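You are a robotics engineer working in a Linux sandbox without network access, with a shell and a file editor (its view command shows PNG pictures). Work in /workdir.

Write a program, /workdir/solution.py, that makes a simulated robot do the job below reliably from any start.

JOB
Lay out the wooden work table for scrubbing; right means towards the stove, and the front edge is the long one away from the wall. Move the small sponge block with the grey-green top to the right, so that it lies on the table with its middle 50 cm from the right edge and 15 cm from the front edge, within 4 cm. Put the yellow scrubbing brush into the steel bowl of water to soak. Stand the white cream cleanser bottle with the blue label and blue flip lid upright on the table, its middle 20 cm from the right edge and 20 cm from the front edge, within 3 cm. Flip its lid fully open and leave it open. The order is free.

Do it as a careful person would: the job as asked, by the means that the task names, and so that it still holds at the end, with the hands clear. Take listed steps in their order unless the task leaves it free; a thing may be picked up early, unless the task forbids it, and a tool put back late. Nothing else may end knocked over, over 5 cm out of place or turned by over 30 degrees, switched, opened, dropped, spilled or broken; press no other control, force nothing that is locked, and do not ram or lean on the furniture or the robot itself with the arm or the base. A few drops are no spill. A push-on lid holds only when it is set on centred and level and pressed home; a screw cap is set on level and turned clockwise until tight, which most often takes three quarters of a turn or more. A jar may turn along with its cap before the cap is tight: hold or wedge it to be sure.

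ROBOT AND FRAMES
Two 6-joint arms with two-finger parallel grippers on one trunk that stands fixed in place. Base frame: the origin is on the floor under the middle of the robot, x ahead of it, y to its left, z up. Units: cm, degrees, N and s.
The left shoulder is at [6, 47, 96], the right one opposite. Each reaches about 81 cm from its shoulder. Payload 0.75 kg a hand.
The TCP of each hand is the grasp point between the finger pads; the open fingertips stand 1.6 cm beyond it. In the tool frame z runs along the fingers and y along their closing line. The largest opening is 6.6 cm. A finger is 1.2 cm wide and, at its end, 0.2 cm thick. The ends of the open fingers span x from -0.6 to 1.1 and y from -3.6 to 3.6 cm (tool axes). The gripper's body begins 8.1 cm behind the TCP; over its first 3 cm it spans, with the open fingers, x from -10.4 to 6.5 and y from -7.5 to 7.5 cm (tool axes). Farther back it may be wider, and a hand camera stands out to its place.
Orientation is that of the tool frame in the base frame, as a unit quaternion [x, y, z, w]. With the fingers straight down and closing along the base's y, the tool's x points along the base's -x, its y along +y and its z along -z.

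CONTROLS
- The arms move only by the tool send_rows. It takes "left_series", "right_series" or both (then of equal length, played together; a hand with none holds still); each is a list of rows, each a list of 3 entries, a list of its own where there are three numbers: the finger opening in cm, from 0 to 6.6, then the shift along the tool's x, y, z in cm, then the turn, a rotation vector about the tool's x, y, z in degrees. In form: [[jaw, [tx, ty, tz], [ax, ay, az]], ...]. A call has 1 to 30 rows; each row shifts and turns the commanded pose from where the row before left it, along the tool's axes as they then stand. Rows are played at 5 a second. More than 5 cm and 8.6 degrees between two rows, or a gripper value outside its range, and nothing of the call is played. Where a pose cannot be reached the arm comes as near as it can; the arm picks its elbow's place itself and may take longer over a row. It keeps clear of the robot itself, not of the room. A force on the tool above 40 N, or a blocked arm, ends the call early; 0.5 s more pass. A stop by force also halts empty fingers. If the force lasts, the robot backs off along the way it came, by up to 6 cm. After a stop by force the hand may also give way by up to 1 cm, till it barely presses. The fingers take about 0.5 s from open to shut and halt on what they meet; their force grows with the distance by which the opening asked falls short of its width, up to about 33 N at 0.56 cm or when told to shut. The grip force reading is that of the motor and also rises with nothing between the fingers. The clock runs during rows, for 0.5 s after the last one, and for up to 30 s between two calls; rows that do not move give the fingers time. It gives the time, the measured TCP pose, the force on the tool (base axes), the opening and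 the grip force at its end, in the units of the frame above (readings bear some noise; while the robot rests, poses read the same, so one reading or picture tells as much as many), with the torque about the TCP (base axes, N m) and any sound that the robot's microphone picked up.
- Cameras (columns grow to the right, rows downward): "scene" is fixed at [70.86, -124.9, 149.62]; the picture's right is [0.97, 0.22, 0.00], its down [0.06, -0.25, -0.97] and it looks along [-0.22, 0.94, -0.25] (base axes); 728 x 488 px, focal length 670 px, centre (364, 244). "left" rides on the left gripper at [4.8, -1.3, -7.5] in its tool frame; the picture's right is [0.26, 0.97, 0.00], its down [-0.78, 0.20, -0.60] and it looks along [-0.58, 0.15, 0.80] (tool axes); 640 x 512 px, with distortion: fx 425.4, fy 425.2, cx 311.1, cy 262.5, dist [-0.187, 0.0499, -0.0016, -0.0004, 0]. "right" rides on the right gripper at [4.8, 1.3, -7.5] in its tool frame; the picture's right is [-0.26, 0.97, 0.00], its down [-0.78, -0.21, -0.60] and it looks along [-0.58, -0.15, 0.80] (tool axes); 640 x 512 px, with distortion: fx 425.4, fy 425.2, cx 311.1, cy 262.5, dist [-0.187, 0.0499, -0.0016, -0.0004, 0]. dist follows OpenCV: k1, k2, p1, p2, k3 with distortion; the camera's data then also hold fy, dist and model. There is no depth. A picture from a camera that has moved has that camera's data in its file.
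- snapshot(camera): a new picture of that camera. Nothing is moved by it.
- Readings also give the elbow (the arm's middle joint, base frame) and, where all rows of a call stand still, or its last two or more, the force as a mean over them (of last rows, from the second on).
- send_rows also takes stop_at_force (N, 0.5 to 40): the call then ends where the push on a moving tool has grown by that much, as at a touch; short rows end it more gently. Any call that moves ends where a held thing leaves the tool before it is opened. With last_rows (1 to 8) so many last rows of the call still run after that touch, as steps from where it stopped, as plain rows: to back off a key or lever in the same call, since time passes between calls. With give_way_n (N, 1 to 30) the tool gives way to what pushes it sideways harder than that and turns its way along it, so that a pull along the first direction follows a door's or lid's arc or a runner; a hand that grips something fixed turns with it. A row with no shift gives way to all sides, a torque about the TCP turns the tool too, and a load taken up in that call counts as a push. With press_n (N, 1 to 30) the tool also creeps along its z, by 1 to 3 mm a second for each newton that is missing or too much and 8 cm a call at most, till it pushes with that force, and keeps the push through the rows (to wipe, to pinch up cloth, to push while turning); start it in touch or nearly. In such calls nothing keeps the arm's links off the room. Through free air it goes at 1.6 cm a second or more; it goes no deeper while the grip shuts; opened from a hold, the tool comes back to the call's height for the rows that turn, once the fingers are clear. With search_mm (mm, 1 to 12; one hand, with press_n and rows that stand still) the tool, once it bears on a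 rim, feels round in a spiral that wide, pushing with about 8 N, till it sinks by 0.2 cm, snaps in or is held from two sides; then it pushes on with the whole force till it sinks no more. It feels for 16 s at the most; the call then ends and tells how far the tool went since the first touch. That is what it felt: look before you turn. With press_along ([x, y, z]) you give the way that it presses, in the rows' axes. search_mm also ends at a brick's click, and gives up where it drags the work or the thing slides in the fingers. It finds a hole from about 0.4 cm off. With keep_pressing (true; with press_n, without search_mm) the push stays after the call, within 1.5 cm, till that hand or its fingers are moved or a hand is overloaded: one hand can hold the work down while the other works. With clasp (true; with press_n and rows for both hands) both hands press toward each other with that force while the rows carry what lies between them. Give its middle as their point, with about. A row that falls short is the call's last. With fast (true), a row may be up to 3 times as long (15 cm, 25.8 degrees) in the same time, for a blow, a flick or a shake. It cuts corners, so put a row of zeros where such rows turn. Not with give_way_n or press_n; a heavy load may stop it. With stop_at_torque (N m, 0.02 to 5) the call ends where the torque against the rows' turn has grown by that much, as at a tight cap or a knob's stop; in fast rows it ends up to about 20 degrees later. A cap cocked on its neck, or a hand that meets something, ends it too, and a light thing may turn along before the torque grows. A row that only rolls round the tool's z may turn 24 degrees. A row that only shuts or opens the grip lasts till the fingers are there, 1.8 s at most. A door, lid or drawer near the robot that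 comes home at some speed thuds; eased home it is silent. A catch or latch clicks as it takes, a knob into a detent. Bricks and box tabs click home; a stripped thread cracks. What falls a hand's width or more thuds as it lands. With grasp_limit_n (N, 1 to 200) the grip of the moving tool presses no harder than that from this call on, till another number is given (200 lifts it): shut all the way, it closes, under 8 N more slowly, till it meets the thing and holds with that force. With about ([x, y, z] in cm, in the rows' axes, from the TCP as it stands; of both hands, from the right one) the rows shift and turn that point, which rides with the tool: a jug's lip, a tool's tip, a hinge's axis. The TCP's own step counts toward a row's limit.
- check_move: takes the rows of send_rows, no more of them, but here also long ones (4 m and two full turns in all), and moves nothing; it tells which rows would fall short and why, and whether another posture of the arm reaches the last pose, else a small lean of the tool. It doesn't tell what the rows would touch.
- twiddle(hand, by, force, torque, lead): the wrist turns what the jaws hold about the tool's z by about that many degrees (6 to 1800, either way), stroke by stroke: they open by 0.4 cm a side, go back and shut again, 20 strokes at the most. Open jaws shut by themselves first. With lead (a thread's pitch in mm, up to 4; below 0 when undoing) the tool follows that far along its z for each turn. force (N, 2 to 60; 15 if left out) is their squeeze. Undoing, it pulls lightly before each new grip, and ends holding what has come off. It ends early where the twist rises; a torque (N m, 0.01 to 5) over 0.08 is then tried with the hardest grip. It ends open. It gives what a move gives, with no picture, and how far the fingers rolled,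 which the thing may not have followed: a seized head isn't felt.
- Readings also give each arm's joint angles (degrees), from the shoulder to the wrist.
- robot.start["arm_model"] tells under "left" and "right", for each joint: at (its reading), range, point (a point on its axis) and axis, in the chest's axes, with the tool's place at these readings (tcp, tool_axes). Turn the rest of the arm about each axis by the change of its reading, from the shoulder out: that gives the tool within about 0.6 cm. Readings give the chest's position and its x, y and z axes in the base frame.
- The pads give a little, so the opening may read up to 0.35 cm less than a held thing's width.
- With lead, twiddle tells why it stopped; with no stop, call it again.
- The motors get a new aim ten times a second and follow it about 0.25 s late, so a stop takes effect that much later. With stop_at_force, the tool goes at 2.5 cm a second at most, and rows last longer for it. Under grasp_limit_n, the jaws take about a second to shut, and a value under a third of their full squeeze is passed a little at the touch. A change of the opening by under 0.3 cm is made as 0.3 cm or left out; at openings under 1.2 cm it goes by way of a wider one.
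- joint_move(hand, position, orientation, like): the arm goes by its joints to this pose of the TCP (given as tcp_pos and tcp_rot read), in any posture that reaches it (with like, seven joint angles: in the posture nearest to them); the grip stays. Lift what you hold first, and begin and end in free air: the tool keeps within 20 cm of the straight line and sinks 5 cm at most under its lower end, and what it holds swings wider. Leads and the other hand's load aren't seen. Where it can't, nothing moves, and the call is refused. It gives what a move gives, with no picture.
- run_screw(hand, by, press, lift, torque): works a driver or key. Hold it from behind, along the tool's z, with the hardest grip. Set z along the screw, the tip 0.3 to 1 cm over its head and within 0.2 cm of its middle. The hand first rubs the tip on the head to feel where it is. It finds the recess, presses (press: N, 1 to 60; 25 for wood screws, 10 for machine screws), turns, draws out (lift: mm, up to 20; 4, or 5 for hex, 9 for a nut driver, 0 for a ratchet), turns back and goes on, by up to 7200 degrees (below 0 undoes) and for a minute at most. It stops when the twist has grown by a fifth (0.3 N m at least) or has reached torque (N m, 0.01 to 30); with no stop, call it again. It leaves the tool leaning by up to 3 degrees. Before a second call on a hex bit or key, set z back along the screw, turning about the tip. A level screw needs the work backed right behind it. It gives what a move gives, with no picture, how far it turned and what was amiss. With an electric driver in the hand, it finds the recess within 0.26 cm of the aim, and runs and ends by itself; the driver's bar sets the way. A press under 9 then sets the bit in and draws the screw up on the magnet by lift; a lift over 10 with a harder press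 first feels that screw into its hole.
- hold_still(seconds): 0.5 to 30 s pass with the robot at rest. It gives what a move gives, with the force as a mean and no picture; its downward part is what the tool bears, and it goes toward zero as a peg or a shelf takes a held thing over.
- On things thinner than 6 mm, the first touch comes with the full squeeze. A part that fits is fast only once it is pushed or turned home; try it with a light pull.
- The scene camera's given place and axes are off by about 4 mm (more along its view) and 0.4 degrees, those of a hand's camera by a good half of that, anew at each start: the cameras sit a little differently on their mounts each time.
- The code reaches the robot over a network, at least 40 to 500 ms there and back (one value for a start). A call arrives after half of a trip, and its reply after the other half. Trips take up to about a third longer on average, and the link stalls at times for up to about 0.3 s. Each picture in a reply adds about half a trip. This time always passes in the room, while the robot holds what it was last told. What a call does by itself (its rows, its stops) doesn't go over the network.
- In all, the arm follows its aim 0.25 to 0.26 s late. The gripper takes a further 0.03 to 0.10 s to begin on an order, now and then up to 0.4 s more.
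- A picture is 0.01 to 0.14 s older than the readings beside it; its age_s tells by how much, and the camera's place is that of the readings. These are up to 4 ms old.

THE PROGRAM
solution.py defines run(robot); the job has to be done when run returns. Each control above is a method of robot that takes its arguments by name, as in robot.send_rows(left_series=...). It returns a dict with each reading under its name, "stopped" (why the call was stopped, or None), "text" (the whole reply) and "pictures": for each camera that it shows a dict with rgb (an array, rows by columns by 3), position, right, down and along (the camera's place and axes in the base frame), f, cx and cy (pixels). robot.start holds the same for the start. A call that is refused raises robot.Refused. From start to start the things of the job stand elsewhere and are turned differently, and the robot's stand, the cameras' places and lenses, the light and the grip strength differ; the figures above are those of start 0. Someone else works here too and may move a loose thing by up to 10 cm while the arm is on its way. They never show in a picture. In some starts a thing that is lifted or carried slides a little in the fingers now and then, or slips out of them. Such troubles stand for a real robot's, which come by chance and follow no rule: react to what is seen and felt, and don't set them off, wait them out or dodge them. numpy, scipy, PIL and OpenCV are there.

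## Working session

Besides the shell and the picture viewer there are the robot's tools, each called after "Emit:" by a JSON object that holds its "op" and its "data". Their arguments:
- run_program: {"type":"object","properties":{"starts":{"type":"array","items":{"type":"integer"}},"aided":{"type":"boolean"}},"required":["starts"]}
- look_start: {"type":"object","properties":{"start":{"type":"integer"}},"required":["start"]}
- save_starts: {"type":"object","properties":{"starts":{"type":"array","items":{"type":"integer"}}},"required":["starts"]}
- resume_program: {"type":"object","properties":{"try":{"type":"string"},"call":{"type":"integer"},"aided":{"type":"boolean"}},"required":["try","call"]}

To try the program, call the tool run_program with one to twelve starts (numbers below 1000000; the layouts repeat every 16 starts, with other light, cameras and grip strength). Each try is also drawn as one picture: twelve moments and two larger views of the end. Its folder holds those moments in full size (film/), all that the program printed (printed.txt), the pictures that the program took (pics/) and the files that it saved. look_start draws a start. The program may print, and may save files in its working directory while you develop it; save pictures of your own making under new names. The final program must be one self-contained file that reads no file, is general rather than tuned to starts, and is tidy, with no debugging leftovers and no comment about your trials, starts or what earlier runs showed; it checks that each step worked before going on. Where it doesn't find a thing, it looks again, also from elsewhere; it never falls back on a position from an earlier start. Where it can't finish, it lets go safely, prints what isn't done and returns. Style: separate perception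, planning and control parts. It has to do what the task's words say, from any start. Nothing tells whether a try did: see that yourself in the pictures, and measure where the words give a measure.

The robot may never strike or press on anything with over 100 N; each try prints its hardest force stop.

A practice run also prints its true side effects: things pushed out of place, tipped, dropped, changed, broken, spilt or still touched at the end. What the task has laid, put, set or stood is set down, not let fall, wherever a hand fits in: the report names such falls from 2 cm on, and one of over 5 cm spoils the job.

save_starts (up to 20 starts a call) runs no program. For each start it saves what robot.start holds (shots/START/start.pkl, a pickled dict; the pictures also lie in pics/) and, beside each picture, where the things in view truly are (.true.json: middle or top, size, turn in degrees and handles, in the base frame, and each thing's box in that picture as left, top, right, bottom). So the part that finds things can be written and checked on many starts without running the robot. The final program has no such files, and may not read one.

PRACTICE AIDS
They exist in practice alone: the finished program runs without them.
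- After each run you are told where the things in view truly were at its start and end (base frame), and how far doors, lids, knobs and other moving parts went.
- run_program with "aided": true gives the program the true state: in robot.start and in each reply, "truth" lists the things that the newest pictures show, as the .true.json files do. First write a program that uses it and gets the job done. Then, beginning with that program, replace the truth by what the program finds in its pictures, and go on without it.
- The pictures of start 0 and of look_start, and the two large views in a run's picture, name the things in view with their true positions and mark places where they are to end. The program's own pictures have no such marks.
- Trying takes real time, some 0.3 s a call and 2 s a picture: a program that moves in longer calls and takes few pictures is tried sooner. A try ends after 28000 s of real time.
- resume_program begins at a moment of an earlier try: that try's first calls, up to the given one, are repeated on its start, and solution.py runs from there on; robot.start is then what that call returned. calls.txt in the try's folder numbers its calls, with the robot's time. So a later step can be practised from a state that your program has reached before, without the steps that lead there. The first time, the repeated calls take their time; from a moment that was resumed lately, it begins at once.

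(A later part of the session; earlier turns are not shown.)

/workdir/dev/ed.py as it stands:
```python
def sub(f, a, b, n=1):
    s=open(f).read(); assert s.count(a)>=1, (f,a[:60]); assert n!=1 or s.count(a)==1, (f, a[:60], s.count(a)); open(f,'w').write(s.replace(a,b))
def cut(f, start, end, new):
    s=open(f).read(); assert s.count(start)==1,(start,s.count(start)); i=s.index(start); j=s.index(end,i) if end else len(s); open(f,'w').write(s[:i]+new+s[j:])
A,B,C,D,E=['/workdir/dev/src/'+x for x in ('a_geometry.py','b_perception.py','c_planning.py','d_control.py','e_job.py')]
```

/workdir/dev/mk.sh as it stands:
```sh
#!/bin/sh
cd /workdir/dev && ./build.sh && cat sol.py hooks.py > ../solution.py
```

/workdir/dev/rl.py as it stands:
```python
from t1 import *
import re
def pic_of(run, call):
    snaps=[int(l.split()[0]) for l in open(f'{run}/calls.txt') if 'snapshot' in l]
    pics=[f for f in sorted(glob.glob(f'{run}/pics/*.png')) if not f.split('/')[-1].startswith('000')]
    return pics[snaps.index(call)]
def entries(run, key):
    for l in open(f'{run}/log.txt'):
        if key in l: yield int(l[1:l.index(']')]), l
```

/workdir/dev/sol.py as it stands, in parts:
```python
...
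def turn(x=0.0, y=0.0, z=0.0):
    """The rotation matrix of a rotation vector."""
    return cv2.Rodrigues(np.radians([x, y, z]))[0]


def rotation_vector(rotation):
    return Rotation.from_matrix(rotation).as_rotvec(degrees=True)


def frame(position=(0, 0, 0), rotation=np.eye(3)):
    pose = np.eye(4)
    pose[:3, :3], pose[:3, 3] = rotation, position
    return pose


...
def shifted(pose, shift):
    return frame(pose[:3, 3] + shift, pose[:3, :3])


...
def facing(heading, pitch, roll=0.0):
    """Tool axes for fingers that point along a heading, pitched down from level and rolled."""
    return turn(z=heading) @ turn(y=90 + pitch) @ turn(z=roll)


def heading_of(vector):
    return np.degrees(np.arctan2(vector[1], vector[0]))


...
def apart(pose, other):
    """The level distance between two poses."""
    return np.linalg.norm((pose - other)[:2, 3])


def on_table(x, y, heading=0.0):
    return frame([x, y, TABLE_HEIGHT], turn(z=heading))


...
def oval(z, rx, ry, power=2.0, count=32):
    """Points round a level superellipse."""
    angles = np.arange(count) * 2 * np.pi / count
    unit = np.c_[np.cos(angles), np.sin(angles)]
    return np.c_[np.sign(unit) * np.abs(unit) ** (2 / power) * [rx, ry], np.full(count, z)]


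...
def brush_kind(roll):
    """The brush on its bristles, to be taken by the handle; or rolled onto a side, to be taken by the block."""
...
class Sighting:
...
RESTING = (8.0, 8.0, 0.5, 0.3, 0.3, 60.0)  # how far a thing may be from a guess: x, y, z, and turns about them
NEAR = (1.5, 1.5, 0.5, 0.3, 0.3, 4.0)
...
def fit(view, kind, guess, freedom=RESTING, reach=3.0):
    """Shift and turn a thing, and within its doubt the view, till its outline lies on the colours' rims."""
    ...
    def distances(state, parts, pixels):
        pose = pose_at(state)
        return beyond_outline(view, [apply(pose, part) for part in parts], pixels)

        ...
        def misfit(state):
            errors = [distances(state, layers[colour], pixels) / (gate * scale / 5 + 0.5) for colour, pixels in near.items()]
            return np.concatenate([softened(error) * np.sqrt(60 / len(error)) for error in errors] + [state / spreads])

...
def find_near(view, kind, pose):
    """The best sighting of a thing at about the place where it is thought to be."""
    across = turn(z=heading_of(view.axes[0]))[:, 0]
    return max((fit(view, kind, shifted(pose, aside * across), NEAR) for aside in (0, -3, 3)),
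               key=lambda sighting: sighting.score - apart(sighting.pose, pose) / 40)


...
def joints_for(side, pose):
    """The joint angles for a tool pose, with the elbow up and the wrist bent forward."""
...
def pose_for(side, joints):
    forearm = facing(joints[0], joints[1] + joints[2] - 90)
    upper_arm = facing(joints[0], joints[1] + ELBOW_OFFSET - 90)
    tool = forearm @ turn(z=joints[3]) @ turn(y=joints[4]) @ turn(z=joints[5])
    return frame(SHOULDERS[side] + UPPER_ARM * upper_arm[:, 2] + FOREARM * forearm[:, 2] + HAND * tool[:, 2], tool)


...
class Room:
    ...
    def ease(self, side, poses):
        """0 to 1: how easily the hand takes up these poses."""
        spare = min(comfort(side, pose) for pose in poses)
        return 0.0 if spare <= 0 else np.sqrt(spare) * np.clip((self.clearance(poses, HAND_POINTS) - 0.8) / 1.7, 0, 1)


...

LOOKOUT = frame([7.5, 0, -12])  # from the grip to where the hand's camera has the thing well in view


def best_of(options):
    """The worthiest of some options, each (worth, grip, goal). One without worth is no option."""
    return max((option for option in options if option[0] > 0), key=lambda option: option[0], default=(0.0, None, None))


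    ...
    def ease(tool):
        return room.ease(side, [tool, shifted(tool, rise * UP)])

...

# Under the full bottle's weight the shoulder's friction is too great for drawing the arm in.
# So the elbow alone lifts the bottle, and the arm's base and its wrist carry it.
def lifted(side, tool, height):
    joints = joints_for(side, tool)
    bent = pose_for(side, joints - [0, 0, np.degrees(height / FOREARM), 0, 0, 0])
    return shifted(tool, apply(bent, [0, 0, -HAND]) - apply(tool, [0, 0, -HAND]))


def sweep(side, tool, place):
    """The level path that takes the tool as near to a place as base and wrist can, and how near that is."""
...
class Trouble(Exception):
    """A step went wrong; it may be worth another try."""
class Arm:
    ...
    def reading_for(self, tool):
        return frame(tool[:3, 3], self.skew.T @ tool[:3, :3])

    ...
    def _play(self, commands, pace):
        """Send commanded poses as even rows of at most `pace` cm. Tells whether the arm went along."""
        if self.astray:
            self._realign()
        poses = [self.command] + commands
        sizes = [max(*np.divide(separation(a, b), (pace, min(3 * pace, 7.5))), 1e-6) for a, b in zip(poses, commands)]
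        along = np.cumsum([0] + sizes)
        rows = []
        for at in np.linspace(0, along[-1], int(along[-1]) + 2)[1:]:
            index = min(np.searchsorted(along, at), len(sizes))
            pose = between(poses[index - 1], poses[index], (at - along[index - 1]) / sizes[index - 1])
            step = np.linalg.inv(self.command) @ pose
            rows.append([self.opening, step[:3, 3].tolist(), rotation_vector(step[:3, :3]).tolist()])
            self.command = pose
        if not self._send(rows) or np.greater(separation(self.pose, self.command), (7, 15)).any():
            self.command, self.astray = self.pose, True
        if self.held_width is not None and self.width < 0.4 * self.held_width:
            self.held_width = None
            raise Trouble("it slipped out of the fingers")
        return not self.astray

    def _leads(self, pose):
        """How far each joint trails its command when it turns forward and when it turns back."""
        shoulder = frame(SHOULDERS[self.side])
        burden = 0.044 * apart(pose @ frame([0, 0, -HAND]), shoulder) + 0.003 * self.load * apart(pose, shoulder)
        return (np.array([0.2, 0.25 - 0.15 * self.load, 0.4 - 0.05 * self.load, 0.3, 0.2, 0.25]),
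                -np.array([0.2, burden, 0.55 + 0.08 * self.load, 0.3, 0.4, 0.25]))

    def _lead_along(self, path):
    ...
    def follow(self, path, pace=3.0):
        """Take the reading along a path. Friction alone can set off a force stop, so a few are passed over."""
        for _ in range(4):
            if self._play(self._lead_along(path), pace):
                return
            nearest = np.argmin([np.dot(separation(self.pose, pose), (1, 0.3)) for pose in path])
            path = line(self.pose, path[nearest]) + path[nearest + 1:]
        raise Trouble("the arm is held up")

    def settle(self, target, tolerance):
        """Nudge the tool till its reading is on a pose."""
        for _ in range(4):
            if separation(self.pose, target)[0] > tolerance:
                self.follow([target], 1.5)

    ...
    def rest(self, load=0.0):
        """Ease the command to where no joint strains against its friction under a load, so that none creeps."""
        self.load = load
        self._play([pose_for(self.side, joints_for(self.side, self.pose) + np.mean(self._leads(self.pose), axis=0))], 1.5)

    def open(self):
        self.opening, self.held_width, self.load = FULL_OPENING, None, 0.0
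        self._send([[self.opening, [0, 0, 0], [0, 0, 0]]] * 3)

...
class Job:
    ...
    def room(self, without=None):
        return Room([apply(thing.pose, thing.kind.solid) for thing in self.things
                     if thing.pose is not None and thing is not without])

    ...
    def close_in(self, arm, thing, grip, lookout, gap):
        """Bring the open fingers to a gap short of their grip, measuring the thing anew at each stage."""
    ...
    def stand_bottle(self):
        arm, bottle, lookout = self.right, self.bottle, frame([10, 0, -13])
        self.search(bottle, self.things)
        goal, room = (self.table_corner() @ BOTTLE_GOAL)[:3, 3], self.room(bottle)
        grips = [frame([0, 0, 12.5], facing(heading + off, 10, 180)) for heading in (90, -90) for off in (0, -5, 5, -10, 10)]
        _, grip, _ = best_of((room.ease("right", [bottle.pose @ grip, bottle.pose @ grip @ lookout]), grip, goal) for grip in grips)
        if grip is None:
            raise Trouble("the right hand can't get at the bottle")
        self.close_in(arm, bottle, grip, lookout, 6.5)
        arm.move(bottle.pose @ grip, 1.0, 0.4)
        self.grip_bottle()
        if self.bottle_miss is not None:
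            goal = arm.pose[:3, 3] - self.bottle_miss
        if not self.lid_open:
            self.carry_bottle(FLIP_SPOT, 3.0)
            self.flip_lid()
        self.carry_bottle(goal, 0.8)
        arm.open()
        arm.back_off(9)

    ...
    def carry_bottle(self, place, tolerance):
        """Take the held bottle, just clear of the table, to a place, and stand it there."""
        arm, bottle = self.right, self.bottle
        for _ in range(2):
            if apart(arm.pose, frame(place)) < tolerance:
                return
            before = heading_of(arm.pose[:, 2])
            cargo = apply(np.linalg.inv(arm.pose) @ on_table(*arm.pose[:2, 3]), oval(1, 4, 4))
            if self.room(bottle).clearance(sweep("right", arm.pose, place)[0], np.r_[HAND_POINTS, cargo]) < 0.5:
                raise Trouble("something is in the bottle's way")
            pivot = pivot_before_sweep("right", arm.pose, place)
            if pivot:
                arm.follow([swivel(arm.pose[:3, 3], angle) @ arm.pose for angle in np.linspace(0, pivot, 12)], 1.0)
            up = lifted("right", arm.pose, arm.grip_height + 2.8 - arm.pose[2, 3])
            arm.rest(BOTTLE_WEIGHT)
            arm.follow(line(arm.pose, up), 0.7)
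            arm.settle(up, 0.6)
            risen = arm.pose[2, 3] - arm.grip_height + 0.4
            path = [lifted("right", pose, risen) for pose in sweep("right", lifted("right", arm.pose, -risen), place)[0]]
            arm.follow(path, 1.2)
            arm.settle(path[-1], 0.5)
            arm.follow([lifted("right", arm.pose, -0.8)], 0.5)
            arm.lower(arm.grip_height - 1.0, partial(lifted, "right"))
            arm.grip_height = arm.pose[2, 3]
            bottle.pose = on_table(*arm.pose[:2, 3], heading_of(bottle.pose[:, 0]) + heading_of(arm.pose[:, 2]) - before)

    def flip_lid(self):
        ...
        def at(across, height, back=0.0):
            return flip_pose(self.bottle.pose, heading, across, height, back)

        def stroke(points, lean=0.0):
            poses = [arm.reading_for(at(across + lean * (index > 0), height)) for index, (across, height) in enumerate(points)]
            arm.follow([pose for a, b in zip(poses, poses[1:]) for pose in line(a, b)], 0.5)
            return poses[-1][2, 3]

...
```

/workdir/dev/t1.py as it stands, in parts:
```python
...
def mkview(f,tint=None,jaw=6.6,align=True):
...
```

```bash
cd /workdir/runs; grep -c "STOP" 01[6-9]*/log.txt 02*/log.txt | grep -v ":0"; cd /workdir/dev; cat mont.py; ls ../runs/021_start1/o0[57]* ../runs/021_start0/o05*; sed -n '/\[74\]/,$p' ../runs/021_start1/log.txt | cut -c1-170 | head -60
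```

```text
018_start19/log.txt:1
import sys,glob
from util import *
# usage: mont.py run cols scale name...
run=sorted(glob.glob(f'/workdir/runs/{sys.argv[1]}*'),key=len)[0]; cols=int(sys.argv[2]); sc=float(sys.argv[3])
ims=[]
for n in sys.argv[4:]:
    for f in sorted(glob.glob(f'{run}/pics/{n}*.png')) or sorted(glob.glob(f'{run}/{n}*.png')):
        im=np.array(Image.open(f).convert('RGB')); cv2.putText(im,f.split('/')[-1][:-4],(5,20),0,0.7,(0,255,0),2); ims.append(im)
montage(ims,cols,'/workdir/pics/a.png',sc)
../runs/021_start0/o059_bowl_27.png
../runs/021_start1/o059_brush_24.png
../runs/021_start1/o070_brush_34.png
../runs/021_start1/o070_brush_35.png
../runs/021_start1/o070_brush_36.png
../runs/021_start1/o072_brush_37.png
../runs/021_start1/o072_brush_38.png
../runs/021_start1/o072_brush_39.png
../runs/021_start1/o074_brush_40.png
../runs/021_start1/o074_brush_41.png
../runs/021_start1/o074_brush_42.png
../runs/021_start1/o077_brush_43.png
[74] detect brush 0.42 [28.  -2.4 90.3] h122 t0  skew [-0.2 -0.6  2.4] true [32.2, -2.5, 92.6] -61.0 tilt 106
[74] detect brush 0.81 [29.3 -2.  91.1] h-60 t0  skew [-0.2 -1.6  2.3] true [32.2, -2.5, 92.6] -61.0 tilt 106
[74] detect brush 0.72 [28.5 -0.8 91. ] h118 t0  skew [-0.5 -1.1  2.4] true [32.2, -2.5, 92.6] -61.0 tilt 106
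[74] best_pick left 0.63 at [30.1  1.3 95.7] head -15 pitch 68 x [-0.4  0.9 -0.2] -> at [59.8 32.8 96.7] head -2 pitch 68 x [-0.6  0.8 -0.2] (0.0s)
[74] best_pick left 0.63 at [30.1  1.3 95.7] head -15 pitch 68 x [-0.4  0.9 -0.2] -> at [59.8 32.8 96.7] head -2 pitch 68 x [-0.6  0.8 -0.2] (0.0s)
[74] route right to [ 30. -47. 116.] n49 gap 4.5 zmax 118 (0.0s)
[75] route left to [ 22.6   9.  103.9] n44 gap 4.5 zmax 126 (0.0s)
[77] TROUBLE the brush is not where it was
[77] confirm brush 0.13 [29.3 -2.  90. ] h-60 t0 skew [-2.8  6.8  6.3] true [32.2, -2.5, 92.6] -61.0 tilt 106
[77] == recover
[78]     left move [ 20.2   9.9 111.6] err [-0.1 -0.  -0.5] q [ 2. 80. 20. 90.] w 6.61
[78] == brush_soaks
[78] route left to [ 44.  30. 130.] n43 gap 4.5 zmax 130 (0.0s)
[80] detect bowl 0.99 [60.  29.4 89.3] h0 t0  skew [-5.2  0.3  3.7] true [59.8, 29.4, 95.0] 11.0 tilt 0
[80] detect sponge 0.97 [40.4 49.3 89.5] h85 t0  skew [-3.9  1.6  3.8] true [41.0, 48.5, 91.4]  tilt 
[80] route left to [ 43.8  34.7 126. ] n13 gap 4.5 zmax 131 (0.0s)
[82] confirm bowl 0.99 [59.8 29.5 88.8] h-0 t0 skew [-4.9 -0.   3.6] true [59.8, 29.4, 95.0] 11.0 tilt 0
[82] brush_in False (0.0s)
[82] == brush_soaks False 
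[82] == soak_brush
[82] route right to [ 38. -22. 130.] n47 gap 4.5 zmax 130 (0.0s)
[84] detect brush 0.26 [89.6 -7.5 90. ] h103 t0  skew [-5.7 -3.7  0.7] true [32.2, -2.5, 92.6] -61.0 tilt 106
[84] detect brush 0.14 [88.2 -6.7 90. ] h-65 t0  skew [-5.5 -3.6  0.7] true [32.2, -2.5, 92.6] -61.0 tilt 106
[84] detect bottle 0.96 [49.5 -0.3 90.8] h1 t0  skew [-6.4 -5.3  0.6] true [50.1, 0.7, 100.3] -90.0 tilt 0 lid -0.0
[84] route right to [ 28. -20. 128.] n10 gap 4.5 zmax 129 (0.0s)
[86] detect brush 0.41 [28.8 -3.6 91. ] h123 t0  skew [-5.2 -3.1  1.2] true [32.2, -2.5, 92.6] -61.0 tilt 106
[86] detect brush 0.34 [87.2 -2.2 90. ] h102 t0  skew [-3.5 -3.4  1.2] true [32.2, -2.5, 92.6] -61.0 tilt 106
[86] detect brush 0.35 [28.8 -2.7 89.7] h-63 t0  skew [-3.  -2.8  1.2] true [32.2, -2.5, 92.6] -61.0 tilt 106
[86] route right to [ 29.5  -7.7 119.2] n80 gap 4.5 zmax 128 (0.0s)
[89] detect brush 0.43 [28.  -2.6 90.3] h121 t0  skew [-0.3 -0.3  2.4] true [32.2, -2.5, 92.6] -61.0 tilt 106
[89] detect brush 0.89 [29.6 -2.6 91.4] h-61 t0  skew [-1.1 -1.6  2.4] true [32.2, -2.5, 92.6] -61.0 tilt 106
[89] detect brush 0.78 [28.7 -1.2 91.3] h118 t0  skew [-1.4 -1.4  2.4] true [32.2, -2.5, 92.6] -61.0 tilt 106
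[89] best_pick left 0.63 at [30.3  0.6 96. ] head -15 pitch 68 x [-0.4  0.9 -0.2] -> at [59.1 32.7 96.7] head 10 pitch 68 x [-0.7  0.6 -0.2] (0.0s)
[89] best_pick left 0.63 at [30.3  0.6 96. ] head -15 pitch 68 x [-0.4  0.9 -0.2] -> at [59.1 32.7 96.7] head 10 pitch 68 x [-0.7  0.6 -0.2] (0.1s)
[89] route right to [ 30. -47. 116.] n48 gap 4.5 zmax 119 (0.0s)
[90] route left to [ 23.    8.4 103.9] n43 gap 4.5 zmax 126 (0.0s)
[92] confirm brush 0.65 [31.4 -0.5 89.1] h-60 t0 skew [-2.4  6.   6.2] true [32.2, -2.5, 92.6] -61.0 tilt 106
[94]     left move [30.6  3.1 97.6] err [ 0.2 -0.1 -0.3] q [19. 84. 25. 63.] w 6.61
[95] fit brush 0.41 [32.1 -2.  88.8] h-61 t0  skew [-2.8  7.   6.2] true [32.2, -2.5, 92.6] -61.0 tilt 106
[96]     left move [30.4  3.1 97.9] err [-0.  -0.1  0. ] q [19. 84. 26. 64.] w 6.61
[97]     left move [32.   2.8 93.8] err [-0.1  0.   0.1] q [23. 86. 27. 57.] w 6.58
[98]     left close [32.2  2.9 93.4]  q [23. 86. 27. 57.] w 3.6
[100]     left move [32.2  2.9 96.5] err [0.  0.1 0.3] q [21. 83. 25. 62.] w 3.6
[100] == bowl_stayed
[101] peeking [-17.    5.8   7. ] 60 (0.1s)
[101] route left to [ 42.   38.5 113.7] n46 gap 3.6 zmax 114 (0.0s)
[103] find_near bowl 0.83 [57.9 29.3 89.1] h0 t0  skew [-2.1  2.8  5.6] true [59.8, 29.4, 95.0] 11.0 tilt 0
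[103] == bowl_stayed True 
[103] route left to [ 59.1  32.7 106.7] n26 gap 4.5 zmax 113 (0.0s)
[107]     left move [59.  33.  98.3] err [-0.1  0.2 -0.4] q [22. 78. 15. 56.] w 3.57
[111]     left rest [58.6 32.9 95.9]  q [23. 82. 16. 52.] w 3.6
[111]     left lower [58.6 32.9 95.9]  q [23. 82. 16. 52.] w 3.6
[112]     left open [58.6 32.9 96. ]  q [23. 82. 16. 52.] w 6.58
[113]     left move [ 56.   32.3 101.8] err [-0.1 -0.1 -0.7] q [17. 79. 15. 62.] w 6.58
[113] == brush_soaks
[113] route left to [ 43.6  34.7 126. ] n51 gap 3.1 zmax 126 (0.0s)
[115] confirm bowl 0.88 [59.5 29.4 88.8] h-1 t0 skew [-4.9  0.4  3.6] true [59.7, 29.3, 95.0] 10.0 tilt 0
[115] brush_in True (0.0s)
[115] == brush_soaks True 
[115] cpu 119.20232322000001
```

```bash
cd /workdir/dev; python3 mont.py 021_start1 2 0.8 o059 o077 o092; python3 -c "
from PIL import Image; Image.open('/workdir/pics/a.png').save('/workdir/pics/b.png')"; python3 mont.py 021_start0 2 0.8 o059
```

```text
(no output)
```

View /workdir/pics/b.png

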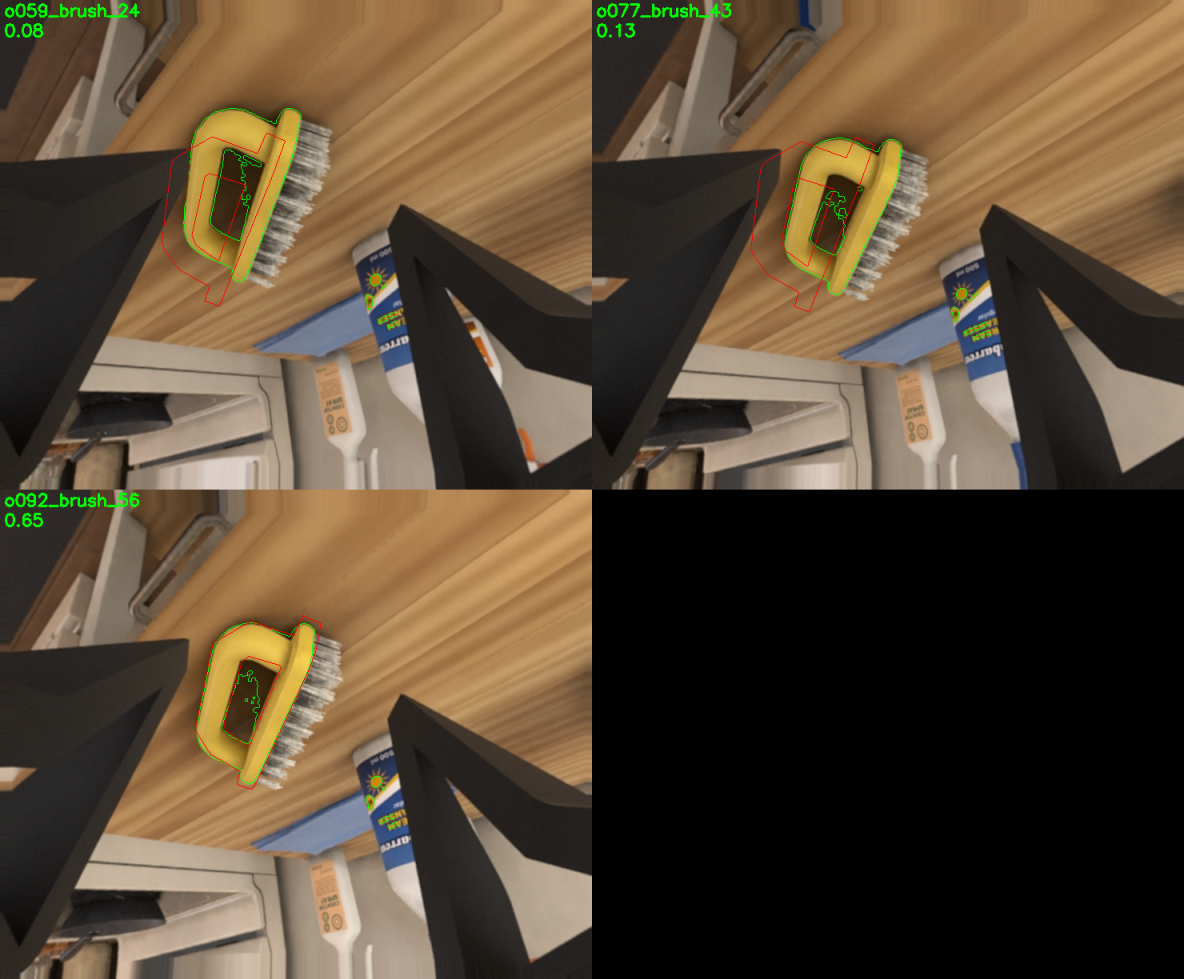

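View /workdir/pics/a.png

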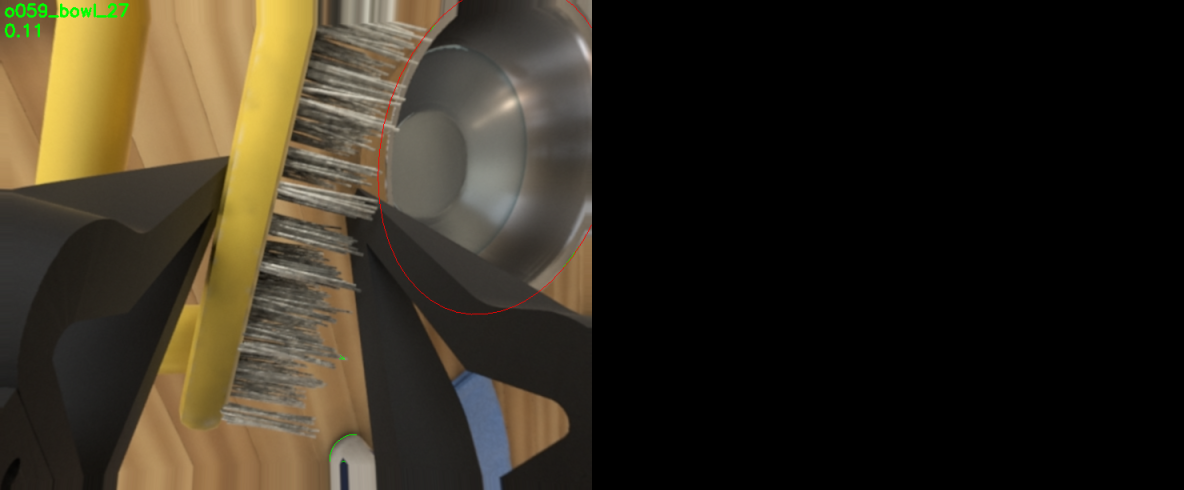

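```bash
cd /workdir/dev; cat util.py | head -60; cat t13.py | head -30; ls ../runs/021_start1/pics | sed -n 1,60p | tr '\n' ' '; sed -n 57,61p ../runs/021_start1/calls.txt | cut -c1-300
```

```text
import json,pickle,numpy as np,cv2
from PIL import Image
def load(s):
    d=pickle.load(open(f'/workdir/shots/{s}/start.pkl','rb'))
    t={}
    for c in ('scene','left','right'):
        for x in json.load(open(f'/workdir/shots/{s}/pics/000_{c}.true.json'))['things']:
            t.setdefault(x['name'],{}).update({k:v for k,v in x.items() if k!='box'})
            if 'box' in x: t[x['name']]['box_'+c]=x['box']
    return d,t
def loadpic(path):
    p=json.load(open(path.replace('.png','.json')))
    p['rgb']=np.array(Image.open(path).convert('RGB'))
    return p
def proj(p,X):
    R=np.array([p['right'],p['down'],p['along']],float)
    Xc=(np.atleast_2d(X)-np.array(p['position']))@R.T
    K=np.array([[p['f'],0,p['cx']],[0,p.get('fy',p['f']),p['cy']],[0,0,1]])
    u,_=cv2.projectPoints(Xc,np.zeros(3),np.zeros(3),K,np.array(p.get('dist',np.zeros(5)),float))
    return u[:,0]
def montage(ims,cols,path,scale=1.0):
    h=max(i.shape[0] for i in ims); w=max(i.shape[1] for i in ims)
    rows=(len(ims)+cols-1)//cols
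    W=np.zeros((rows*h,cols*w,3),np.uint8)
    for k,i in enumerate(ims):
        if i.ndim==2: i=np.dstack([i]*3)
        W[(k//cols)*h:(k//cols)*h+i.shape[0],(k%cols)*w:(k%cols)*w+i.shape[1]]=i
    if scale!=1: W=cv2.resize(W,None,fx=scale,fy=scale,interpolation=cv2.INTER_AREA if scale<1 else cv2.INTER_CUBIC)
    Image.fromarray(W).save(path)
def ortho(p,origin,ex,ey,half,res=20):
    """orthographic resampling of picture p on the plane origin + a*ex + b*ey, with a cm grid"""
    a=np.arange(-half[0]*res,half[0]*res)/res; b=np.arange(half[1]*res,-half[1]*res,-1)/res
    A,B=np.meshgrid(a,b); X=np.array(origin)+A[...,None]*np.array(ex)+B[...,None]*np.array(ey)
    u=proj(p,X.reshape(-1,3)).reshape(*A.shape,2).astype(np.float32)
    im=cv2.remap(p['rgb'],u[...,0],u[...,1],cv2.INTER_CUBIC); o=im.copy()
    for k in range(0,im.shape[1],res): cv2.line(o,(k,0),(k,im.shape[0]),(255,0,0) if k==half[0]*res else (0,0,0),1)
    for k in range(0,im.shape[0],res): cv2.line(o,(0,k),(im.shape[1],k),(255,0,0) if k==half[1]*res else (0,0,0),1)
    return cv2.addWeighted(im,0.75,o,0.25,0)
from rl import *
rng=np.random.default_rng(0)
bad=0;n=0
for run in sorted(glob.glob('../runs/018_start*'))[int(sys.argv[1])::2]+['../runs/011_start0','../runs/015_start3'][int(sys.argv[1])::2]:
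    for call,l in list(entries(run,'read_cap')):
        m=re.search(r'true \[(.*?)\] (\S+) tilt (\S+) lid (\S+)',l); c=eval(m[1]); yaw=float(m[2])+90
        if '011' in run and call in (180,184,198): continue
        v=mkview(pic_of(run,call),np.array([0.26,-0.42,4.85]),align=False); v.doubt=2.5; out=''; t=time.time()
        for k in range(2):
            g=shifted(on_table(c[0]+rng.normal(-0.8,1),c[1]+rng.normal(0,1),yaw+rng.normal(0,4)+180*(k==1)),rng.normal(0,0.7)*UP)
            s,a=read_cap(v,g); out+=f'| {s.score:.2f} {a:3d} h{wrapped(heading_of(s.pose[:,0])-yaw):4.0f} {apply(s.pose,[0,0,20])-[c[0],c[1],110]}'
        print(run[-8:],call,m[4],out,f'{(time.time()-t)/2:.1f}s',flush=True)
000_left.json 000_left.png 000_right.json 000_right.png 000_scene.json 000_scene.png 004_left.json 004_left.png 008_right.json 008_right.png 012_right.json 012_right.png 017_right.json 017_right.png 020_right.json 020_right.png 035_left.json 035_left.png 038_left.json 038_left.png 041_right.json 041_right.png 045_right.json 045_right.png 049_right.json 049_right.png 051_right.json 051_right.png 055_right.json 055_right.png 057_right.json 057_right.png 075_left.json 075_left.png 079_left.json 079_left.png 081_left.json 081_left.png 083_right.json 083_right.png 086_right.json 086_right.png 088_right.json 088_right.png 091_right.json 091_right.png 093_right.json 093_right.png 097_left.json 097_left.png 101_left.json 101_left.png 103_left.json 103_left.png 105_right.json 105_right.png 108_right.json 108_right.png 112_right.json 112_right.png 57 162.5 s send_rows
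58 165.6 s send_rows
59 165.6 s snapshot
60 168.4 s send_rows
61 174.7 s send_rows
```

```bash
cd /workdir/dev; cat rl.py; grep -n "CUT\|prelude\|==" ../runs/021_start1/log.txt | head -12; wc -l ../runs/021_start1/calls.txt; grep snapshot ../runs/021_start1/calls.txt | awk '{printf $1" "}'; ls ../runs/021_start1/pics | wc -l; ls ../runs/021_start1/pics | tail -22 | tr '\n' ' '
```

```text
from t1 import *
import re
def pic_of(run, call):
    snaps=[int(l.split()[0]) for l in open(f'{run}/calls.txt') if 'snapshot' in l]
    pics=[f for f in sorted(glob.glob(f'{run}/pics/*.png')) if not f.split('/')[-1].startswith('000')]
    return pics[snaps.index(call)]
def entries(run, key):
    for l in open(f'{run}/log.txt'):
        if key in l: yield int(l[1:l.index(']')]), l
29:[24] == recover
31:[25] == brush_soaks
38:[29] == brush_soaks False 
39:[29] == soak_brush
54:[39] == hand_brush_over
76:[59] == recover
78:[60] == brush_soaks
85:[64] == brush_soaks False 
86:[64] == soak_brush
113:[77] == recover
115:[78] == brush_soaks
122:[82] == brush_soaks False 
115 ../runs/021_start1/calls.txt
3 6 9 12 15 27 29 31 34 37 39 42 44 59 62 64 66 68 70 72 74 77 80 82 84 86 89 92 95 101 103 115 70
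097_left.json 097_left.png 101_left.json 101_left.png 103_left.json 103_left.png 105_right.json 105_right.png 108_right.json 108_right.png 112_right.json 112_right.png 116_left.json 116_left.png 119_left.json 119_left.png 126_left.json 126_left.png 128_left.json 128_left.png 141_left.json 141_left.png 
```

```bash
cd /workdir/dev; cat t1.py | head -30; cat > t16.py <<'E'
from rl import *
run='../runs/021_start1'
kind=brush_kind(106)
for call,g in ((59,(31.1,-3,-63)),(77,(29.3,-2,-60)),(92,(29.6,-2.6,-61))):
    v=mkview(pic_of(run,call),np.array([0.26,-0.42,4.85]))
    print(call,'skew',rotation_vector(v.skew).round(1))
    pose=on_table(*g)
    s=find_near(v,kind,pose); print('  near',round(s.score,2),s.pose[:3,3].round(1),apart(s.pose,pose).round(1))
    for fr in (NEAR,(3,3,.5,.3,.3,6),RESTING):
      for dx,dy in ((0,0),(3,0),(-3,0),(0,3),(0,-3)):
        s=fit(v,kind,shifted(pose,[dx,dy,0]),fr); print('    ',fr[0],dx,dy,round(s.score,2),s.pose[:3,3].round(1),rotation_vector(s.skew).round(1))
E
python3 t16.py
```

```text
from sol import *
BRUSH,BOTTLE=brush_kind(0),bottle_kind(0)
import glob,json,time,sys
from util import loadpic,montage
np.set_printoptions(precision=1, suppress=True, linewidth=200)
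def tr(run): return {t['name']:t for t in json.load(open(f'{run}/truth.json'))}
def mkview(f,tint=None,jaw=6.6,align=True):
    p=loadpic(f); cam=f.split('_')[-1][:-4]
    if cam=='scene': return View(p,tint)
    sg=1 if cam=='right' else -1
    Rt=np.array([[-0.256*sg,0.967,0],[-0.776,-0.205*sg,-0.596],[-0.577,-0.152*sg,0.802]])
    R=np.array([p['right'],p['down'],p['along']]).T@Rt; T=frame(np.array(p['position'])-R@[4.78,1.22*sg,-7.55],R)
    v=View(p,tint,T,jaw); v.tool=T
    w=T[:3,3]-20*T[:3,2]-[6,-47*sg,96]; a=np.radians(heading_of(w))
    if align: v.align_with_grain(np.array([0,1.,0]),np.array([-np.sin(a),np.cos(a),0]))
    return v
def outline(im,v,layers,pose,col=(255,0,0)):
    for parts in layers.values():
        b=border(v.draw([apply(pose,p) for p in parts])); im[b[:,1],b[:,0]]=col
NAMES={'brush':'scrubbing brush','sponge':'white scrub sponge','bowl':'steel mixing bowl','bottle':'cream cleanser'}
if __name__=='__main__':
  for cam,i in [(a.split(':')[0],int(a.split(':')[1])) for a in sys.argv[1:]]:
    print(cam,i); t0=time.time()
    for s in (0,1,2,3,5,6,9,10,11,12,14,15):
        run=f'../runs/004_start{s}'; T=tr(run)
        v=mkview(sorted(glob.glob(f'{run}/pics/*_{cam}.png'))[i]); out=f'{s:2d} '
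        for k in (BRUSH,BOTTLE,BOWL,SPONGE):
            t=T[NAMES[k.name]]; d=detect(v,k)
            if d is None or d.score<0.15: out+=f'| {k.name[:3]} -{" "*20}'; continue
            yaw={'sponge':85,'bottle':0}.get(k.name,t.get('yaw')); m=360 if k is BRUSH else 180
59 skew [-3.2  6.8  7.9]
  near 0.21 [28.6 -3.4 89.9] 2.5
     1.5 0 0 0.13 [29.3 -1.9 89.7] [-3.9  7.2  8.3]
     1.5 3 0 0.15 [33.3 -2.1 90.5] [-2.4  8.1  7.8]
     1.5 -3 0 0.21 [28.5 -3.2 90. ] [-3.7  8.5  7.4]
     1.5 0 3 0.68 [31.3 -0.7 89.2] [-3.1  7.6  7.6]
     1.5 0 -3 0.15 [31.9 -4.3 89.2] [-2.5  4.3  7. ]
     3 0 0 0.12 [29.2 -1.9 89.7] [-3.8  7.3  8.1]
     3 3 0 0.15 [33.1 -2.  90.7] [-2.5  8.2  7.9]
     3 -3 0 0.12 [29.3 -1.8 89.7] [-3.2  6.9  8. ]
     3 0 3 0.68 [31.3 -0.7 89.2] [-3.1  7.8  7.8]
     3 0 -3 0.16 [33.2 -5.8 88.9] [-4.1  3.3  7.3]
     8.0 0 0 0.24 [29.6 -0.9 90.4] [-1.7  8.3  8.1]
     8.0 3 0 0.15 [33.5 -2.2 90.3] [-2.1  7.8  8. ]
     8.0 -3 0 0.12 [29.5 -2.2 89. ] [-3.7  6.1  7.9]
     8.0 0 3 0.67 [31.4 -0.7 89.2] [-3.2  7.5  8. ]
     8.0 0 -3 0.15 [33.5 -5.6 88.9] [-3.5  2.4  7.8]
77 skew [-3.   7.   8.4]
  near 0.62 [31.7 -0.2 89.3] 3.0
     1.5 0 0 0.12 [29.5 -2.4 89.4] [-3.1  7.4  8.4]
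     1.5 3 0 0.61 [31.6 -0.2 89.4] [-3.3  5.5  8.2]
     1.5 -3 0 0.0 [25.8 -2.7 90. ] [-2.8  6.9  8.3]
     1.5 0 3 0.08 [28.1  0.7 89.2] [-3.3  8.4  8.5]
     1.5 0 -3 0.19 [28.2 -3.1 89.9] [-3.9  8.3  8.2]
     3 0 0 0.15 [29.9 -2.1 89.6] [-3.   8.1  8.4]
     3 3 0 0.65 [31.6 -0.2 89. ] [-2.8  6.   8.3]
     3 -3 0 0.19 [28.  -2.9 90. ] [-3.7  8.5  8.2]
     3 0 3 0.08 [28.   0.7 89.2] [-3.5  9.   8.5]
     3 0 -3 0.19 [28.1 -3.  90. ] [-3.7  8.4  8.3]
     8.0 0 0 0.12 [29.7 -2.6 89.4] [-3.9  7.1  8.4]
     8.0 3 0 0.65 [31.7 -0.2 89. ] [-2.7  6.   8.4]
     8.0 -3 0 0.06 [27.   0.9 90.3] [-1.9  7.8  8.5]
     8.0 0 3 0.08 [28.1  0.9 89.6] [-3.3  7.7  8.4]
     8.0 0 -3 0.19 [28.1 -3.  90. ] [-3.7  8.4  8.4]
92 skew [-3.   7.   8.3]
  near 0.64 [31.7 -0.2 89.2] 3.2
     1.5 0 0 0.17 [28.9 -0.3 90.9] [-2.   8.4  8.8]
     1.5 3 0 0.65 [31.7 -0.3 89. ] [-2.4  6.   8. ]
     1.5 -3 0 0.06 [26.6  0.3 89.4] [-4.   8.9  7. ]
     1.5 0 3 0.05 [28.2 -0.  88.9] [-4.5  8.4  8.4]
     1.5 0 -3 0.17 [28.4 -3.3 89.8] [-3.8  7.9  8. ]
     3 0 0 0.17 [29.  -0.2 90.8] [-1.2  8.6  8.6]
     3 3 0 0.65 [31.7 -0.2 89.3] [-2.7  5.6  8.2]
     3 -3 0 0.1 [28.7 -0.6 88.4] [-4.5  8.5  8.2]
     3 0 3 0.08 [28.2  0.2 88.9] [-3.9  8.9  8.3]
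     3 0 -3 0.17 [28.2 -3.2 90. ] [-3.9  8.6  8.1]
     8.0 0 0 0.16 [29.4 -0.6 90.9] [-2.   7.5  8.4]
     8.0 3 0 0.66 [31.8 -0.2 89. ] [-2.4  5.6  8.3]
     8.0 -3 0 0.08 [28.   0.6 89.9] [-3.1  8.9  8.3]
     8.0 0 3 0.11 [30.  -1.8 89.3] [-3.1  7.3  8.3]
     8.0 0 -3 0.17 [28.3 -3.1 89.9] [-3.6  8.3  8.3]
```

```bash
cd /workdir/runs; grep -B7 -A6 STOP 018_start19/log.txt | cut -c1-200; echo; grep -c _realign 019*/log.txt
```

```text
[18] fit brush 0.95 [ 48.7 -20.6  90.7] h-114 t0  skew [ 0.2  0.9 -1.3] true [49.1, -20.4, 94.2] -113.0 tilt 0
[19]     right move [ 47.8 -20.5 101.8] err [-0.  -0.1 -0.1] q [14. 82. -2. 64.] w 6.6
[22]     right move [ 49.1 -19.6  97.8] err [0.  0.1 0.1] q [18. 84. -2. 58.] w 6.6
[23]     right close [ 49.2 -19.6  98.1]  q [18. 84. -2. 58.] w 2.61
[25]     right move [ 49.2 -19.6 101. ] err [ 0. -0.  0.] q [17. 80. -3. 63.] w 2.59
[25] route right to [37.6 -9.3 99.8] n42 gap 1.8 zmax 101 (0.1s)
[27]     right move [37.6 -9.4 98.5] err [-0.  -0.1 -0.5] q [20. 80. 16. 71.] w 2.59
[29] STOP stopped in row 2 (right hand): the force on the tool passed its limit at 40 N (the readings are from after the stop); the commanded pose is now the me
[30]     right _realign [37.7 -9.1 98.1]  q [18. 83. 17. 66.] w 2.59
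[32]     right move [37.7 -9.1 98.1] err [0.1 0.2 1.5] q [19. 82. 17. 67.] w 2.59
[33]     right rest [37.7 -9.1 98.1]  q [19. 82. 17. 67.] w 2.59
[34]     right open [37.7 -9.2 98.1]  q [19. 82. 17. 67.] w 6.58
[35]     right move [ 37.9 -11.7 104.2] err [-0.  -0.1 -0.5] q [15. 76. 16. 78.] w 6.58
[35] best_pick left 0.29 at [35.7 -7.6 96.9] head -42 pitch 42 x [ 0.5 -0.5  0.7] -> at [66.  20.4 99.6] head -12 pitch 42 x [ 0.7 -0.1  0.7] (0.0s)

019_start17/log.txt:2
019_start21/log.txt:2
019_start22/log.txt:2
019_start27/log.txt:2
019_start28/log.txt:2
019_start30/log.txt:2
019_start35/log.txt:2
019_start42/log.txt:2
```

```bash
cd /workdir/dev; mkdir -p old/src_021; cp src/* old/src_021/; python3 - <<'E'
from ed import *
sub(B,'''    across = turn(z=heading_of(view.axes[0]))[:, 0]
    return max((fit(view, kind, shifted(pose, aside * across), NEAR) for aside in (0, -3, 3)),
''','''    shifts = [np.zeros(3), *oval(0, 3, 3, count=6) @ turn(z=heading_of(view.axes[0])).T]
    return max((fit(view, kind, shifted(pose, shift), NEAR) for shift in shifts),
''')
sub(B,'''            errors = [distances(state, layers[colour], pixels) / (gate * scale / 5 + 0.5) for colour, pixels in near.items()]
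''','''            spread = gate * scale / 5 + 0.5
            errors = [distances(state, layers[colour], pixels) / spread for colour, pixels in near.items()]
''')
sub(D,'''"""Send commanded poses as even rows of at most `pace` cm. Tells whether the arm went along."""''',
'''"""Send commanded poses as even rows of at most `pace` cm, and check that arm and load went along."""''')
sub(D,'''        return not self.astray
''','''        if self.astray:
            raise Trouble("the arm is held up")
''')
cut(D,'''        """Take the reading along a path. Friction''','''    def settle(''','''        """Take the reading along a path."""
        self._play(self._lead_along(path), pace)

''')
sub(D,'''        self._play([pose_for(self.side, joints_for(self.side, self.pose) + np.mean(self._leads(self.pose), axis=0))], 1.5)
''','''        midway = np.mean(self._leads(self.pose), axis=0)
        self._play([pose_for(self.side, joints_for(self.side, self.pose) + midway)], 1.5)
''')
sub(E,'''        grips = [frame([0, 0, 12.5], facing(heading + off, 10, 180)) for heading in (90, -90) for off in (0, -5, 5, -10, 10)]
        _, grip, _ = best_of((room.ease("right", [bottle.pose @ grip, bottle.pose @ grip @ lookout]), grip, goal) for grip in grips)
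''','''        grip = bottle_grip("right", bottle.pose, room)
''')
sub(E,'''        arm, bottle, lookout = self.right, self.bottle, frame([10, 0, -13])
''','''        arm, bottle = self.right, self.bottle
''')
sub(E,"self.close_in(arm, bottle, grip, lookout, 6.5)","self.close_in(arm, bottle, grip, BOTTLE_LOOKOUT, 6.5)")
sub(C,'''LOOKOUT = frame([7.5, 0, -12])  # from the grip to where the hand's camera has the thing well in view
''','''# From a grip to where the hand's camera has the thing well in view.
LOOKOUT, BOTTLE_LOOKOUT = frame([7.5, 0, -12]), frame([10, 0, -13])
''')
sub(C,'''# Under the full bottle's weight''','''def bottle_grip(side, pose, room):
    """The easiest grip from the side across the bottle's flat faces, or None."""
    grips = [frame([0, 0, 12.5], facing(heading + off, 10, 180)) for heading in (90, -90) for off in (0, -5, 5, -10, 10)]
    return best_of((room.ease(side, [pose @ grip, pose @ grip @ BOTTLE_LOOKOUT]), grip, None) for grip in grips)[1]


# Under the full bottle's weight''')
sub(C,'''    grips = [frame([0, 0, 12.5], facing(heading + off, 10, 180)) for heading in (90, -90) for off in (0, -5, 5, -10, 10)]
''','''    grips = [frame([0, 0, 12.5], facing(heading + off, 10, 180))
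             for heading, off in itertools.product((90, -90), (0, -5, 5, -10, 10))]
''')
sub(E,'''            path = [lifted("right", pose, risen) for pose in sweep("right", lifted("right", arm.pose, -risen), place)[0]]
''','''            level_path, _ = sweep("right", lifted("right", arm.pose, -risen), place)
            path = [lifted("right", pose, risen) for pose in level_path]
''')
sub(E,'''            bottle.pose = on_table(*arm.pose[:2, 3], heading_of(bottle.pose[:, 0]) + heading_of(arm.pose[:, 2]) - before)
''','''            bottle.pose = on_table(*arm.pose[:2, 3], heading_of(arm.pose[:, 2]) + askew)
''')
sub(E,'''            before = heading_of(arm.pose[:, 2])
''','''            askew = heading_of(bottle.pose[:, 0]) - heading_of(arm.pose[:, 2])
''')
sub(E,'''            poses = [arm.reading_for(at(across + lean * (index > 0), height)) for index, (across, height) in enumerate(points)]
''','''            poses = [arm.reading_for(at(across + lean * (index > 0), height))
                     for index, (across, height) in enumerate(points)]
''')
s=open(E).read().rstrip('\n')+'\n'; open(E,'w').write(s)
s=open('hooks.py').read(); open('hooks.py','w').write('\n'+s.lstrip('\n'))
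E
./mk.sh; awk 'length>120 {print FILENAME":"FNR": "length}' src/*.py; python3 -c "import sol"; tail -c 200 sol.py | cat -A | tail -3; grep -n "_play\|astray" src/*.py; python3 t16.py | grep -v "^    "
```

```text
def run(robot):$
    undone = Job(robot).work()$
    print("Not done: " + "; ".join(undone) if undone else "The table is laid out.")$
src/d_control.py:22:        self.astray = True  # the commanded pose is known only roughly
src/d_control.py:50:        self.astray = False
src/d_control.py:52:    def _play(self, commands, pace):
src/d_control.py:54:        if self.astray:
src/d_control.py:67:            self.command, self.astray = self.pose, True
src/d_control.py:71:        if self.astray:
src/d_control.py:96:        self._play(self._lead_along(path), pace)
src/d_control.py:133:        self._play([pose_for(self.side, joints_for(self.side, self.pose) + midway)], 1.5)
59 skew [-3.2  6.8  7.9]
  near 0.69 [31.2 -0.7 89.3] 2.3
77 skew [-3.   7.   8.4]
  near 0.62 [31.7 -0.2 89.3] 3.0
92 skew [-3.   7.   8.3]
  near 0.67 [31.8 -0.3 89. ] 3.1
```

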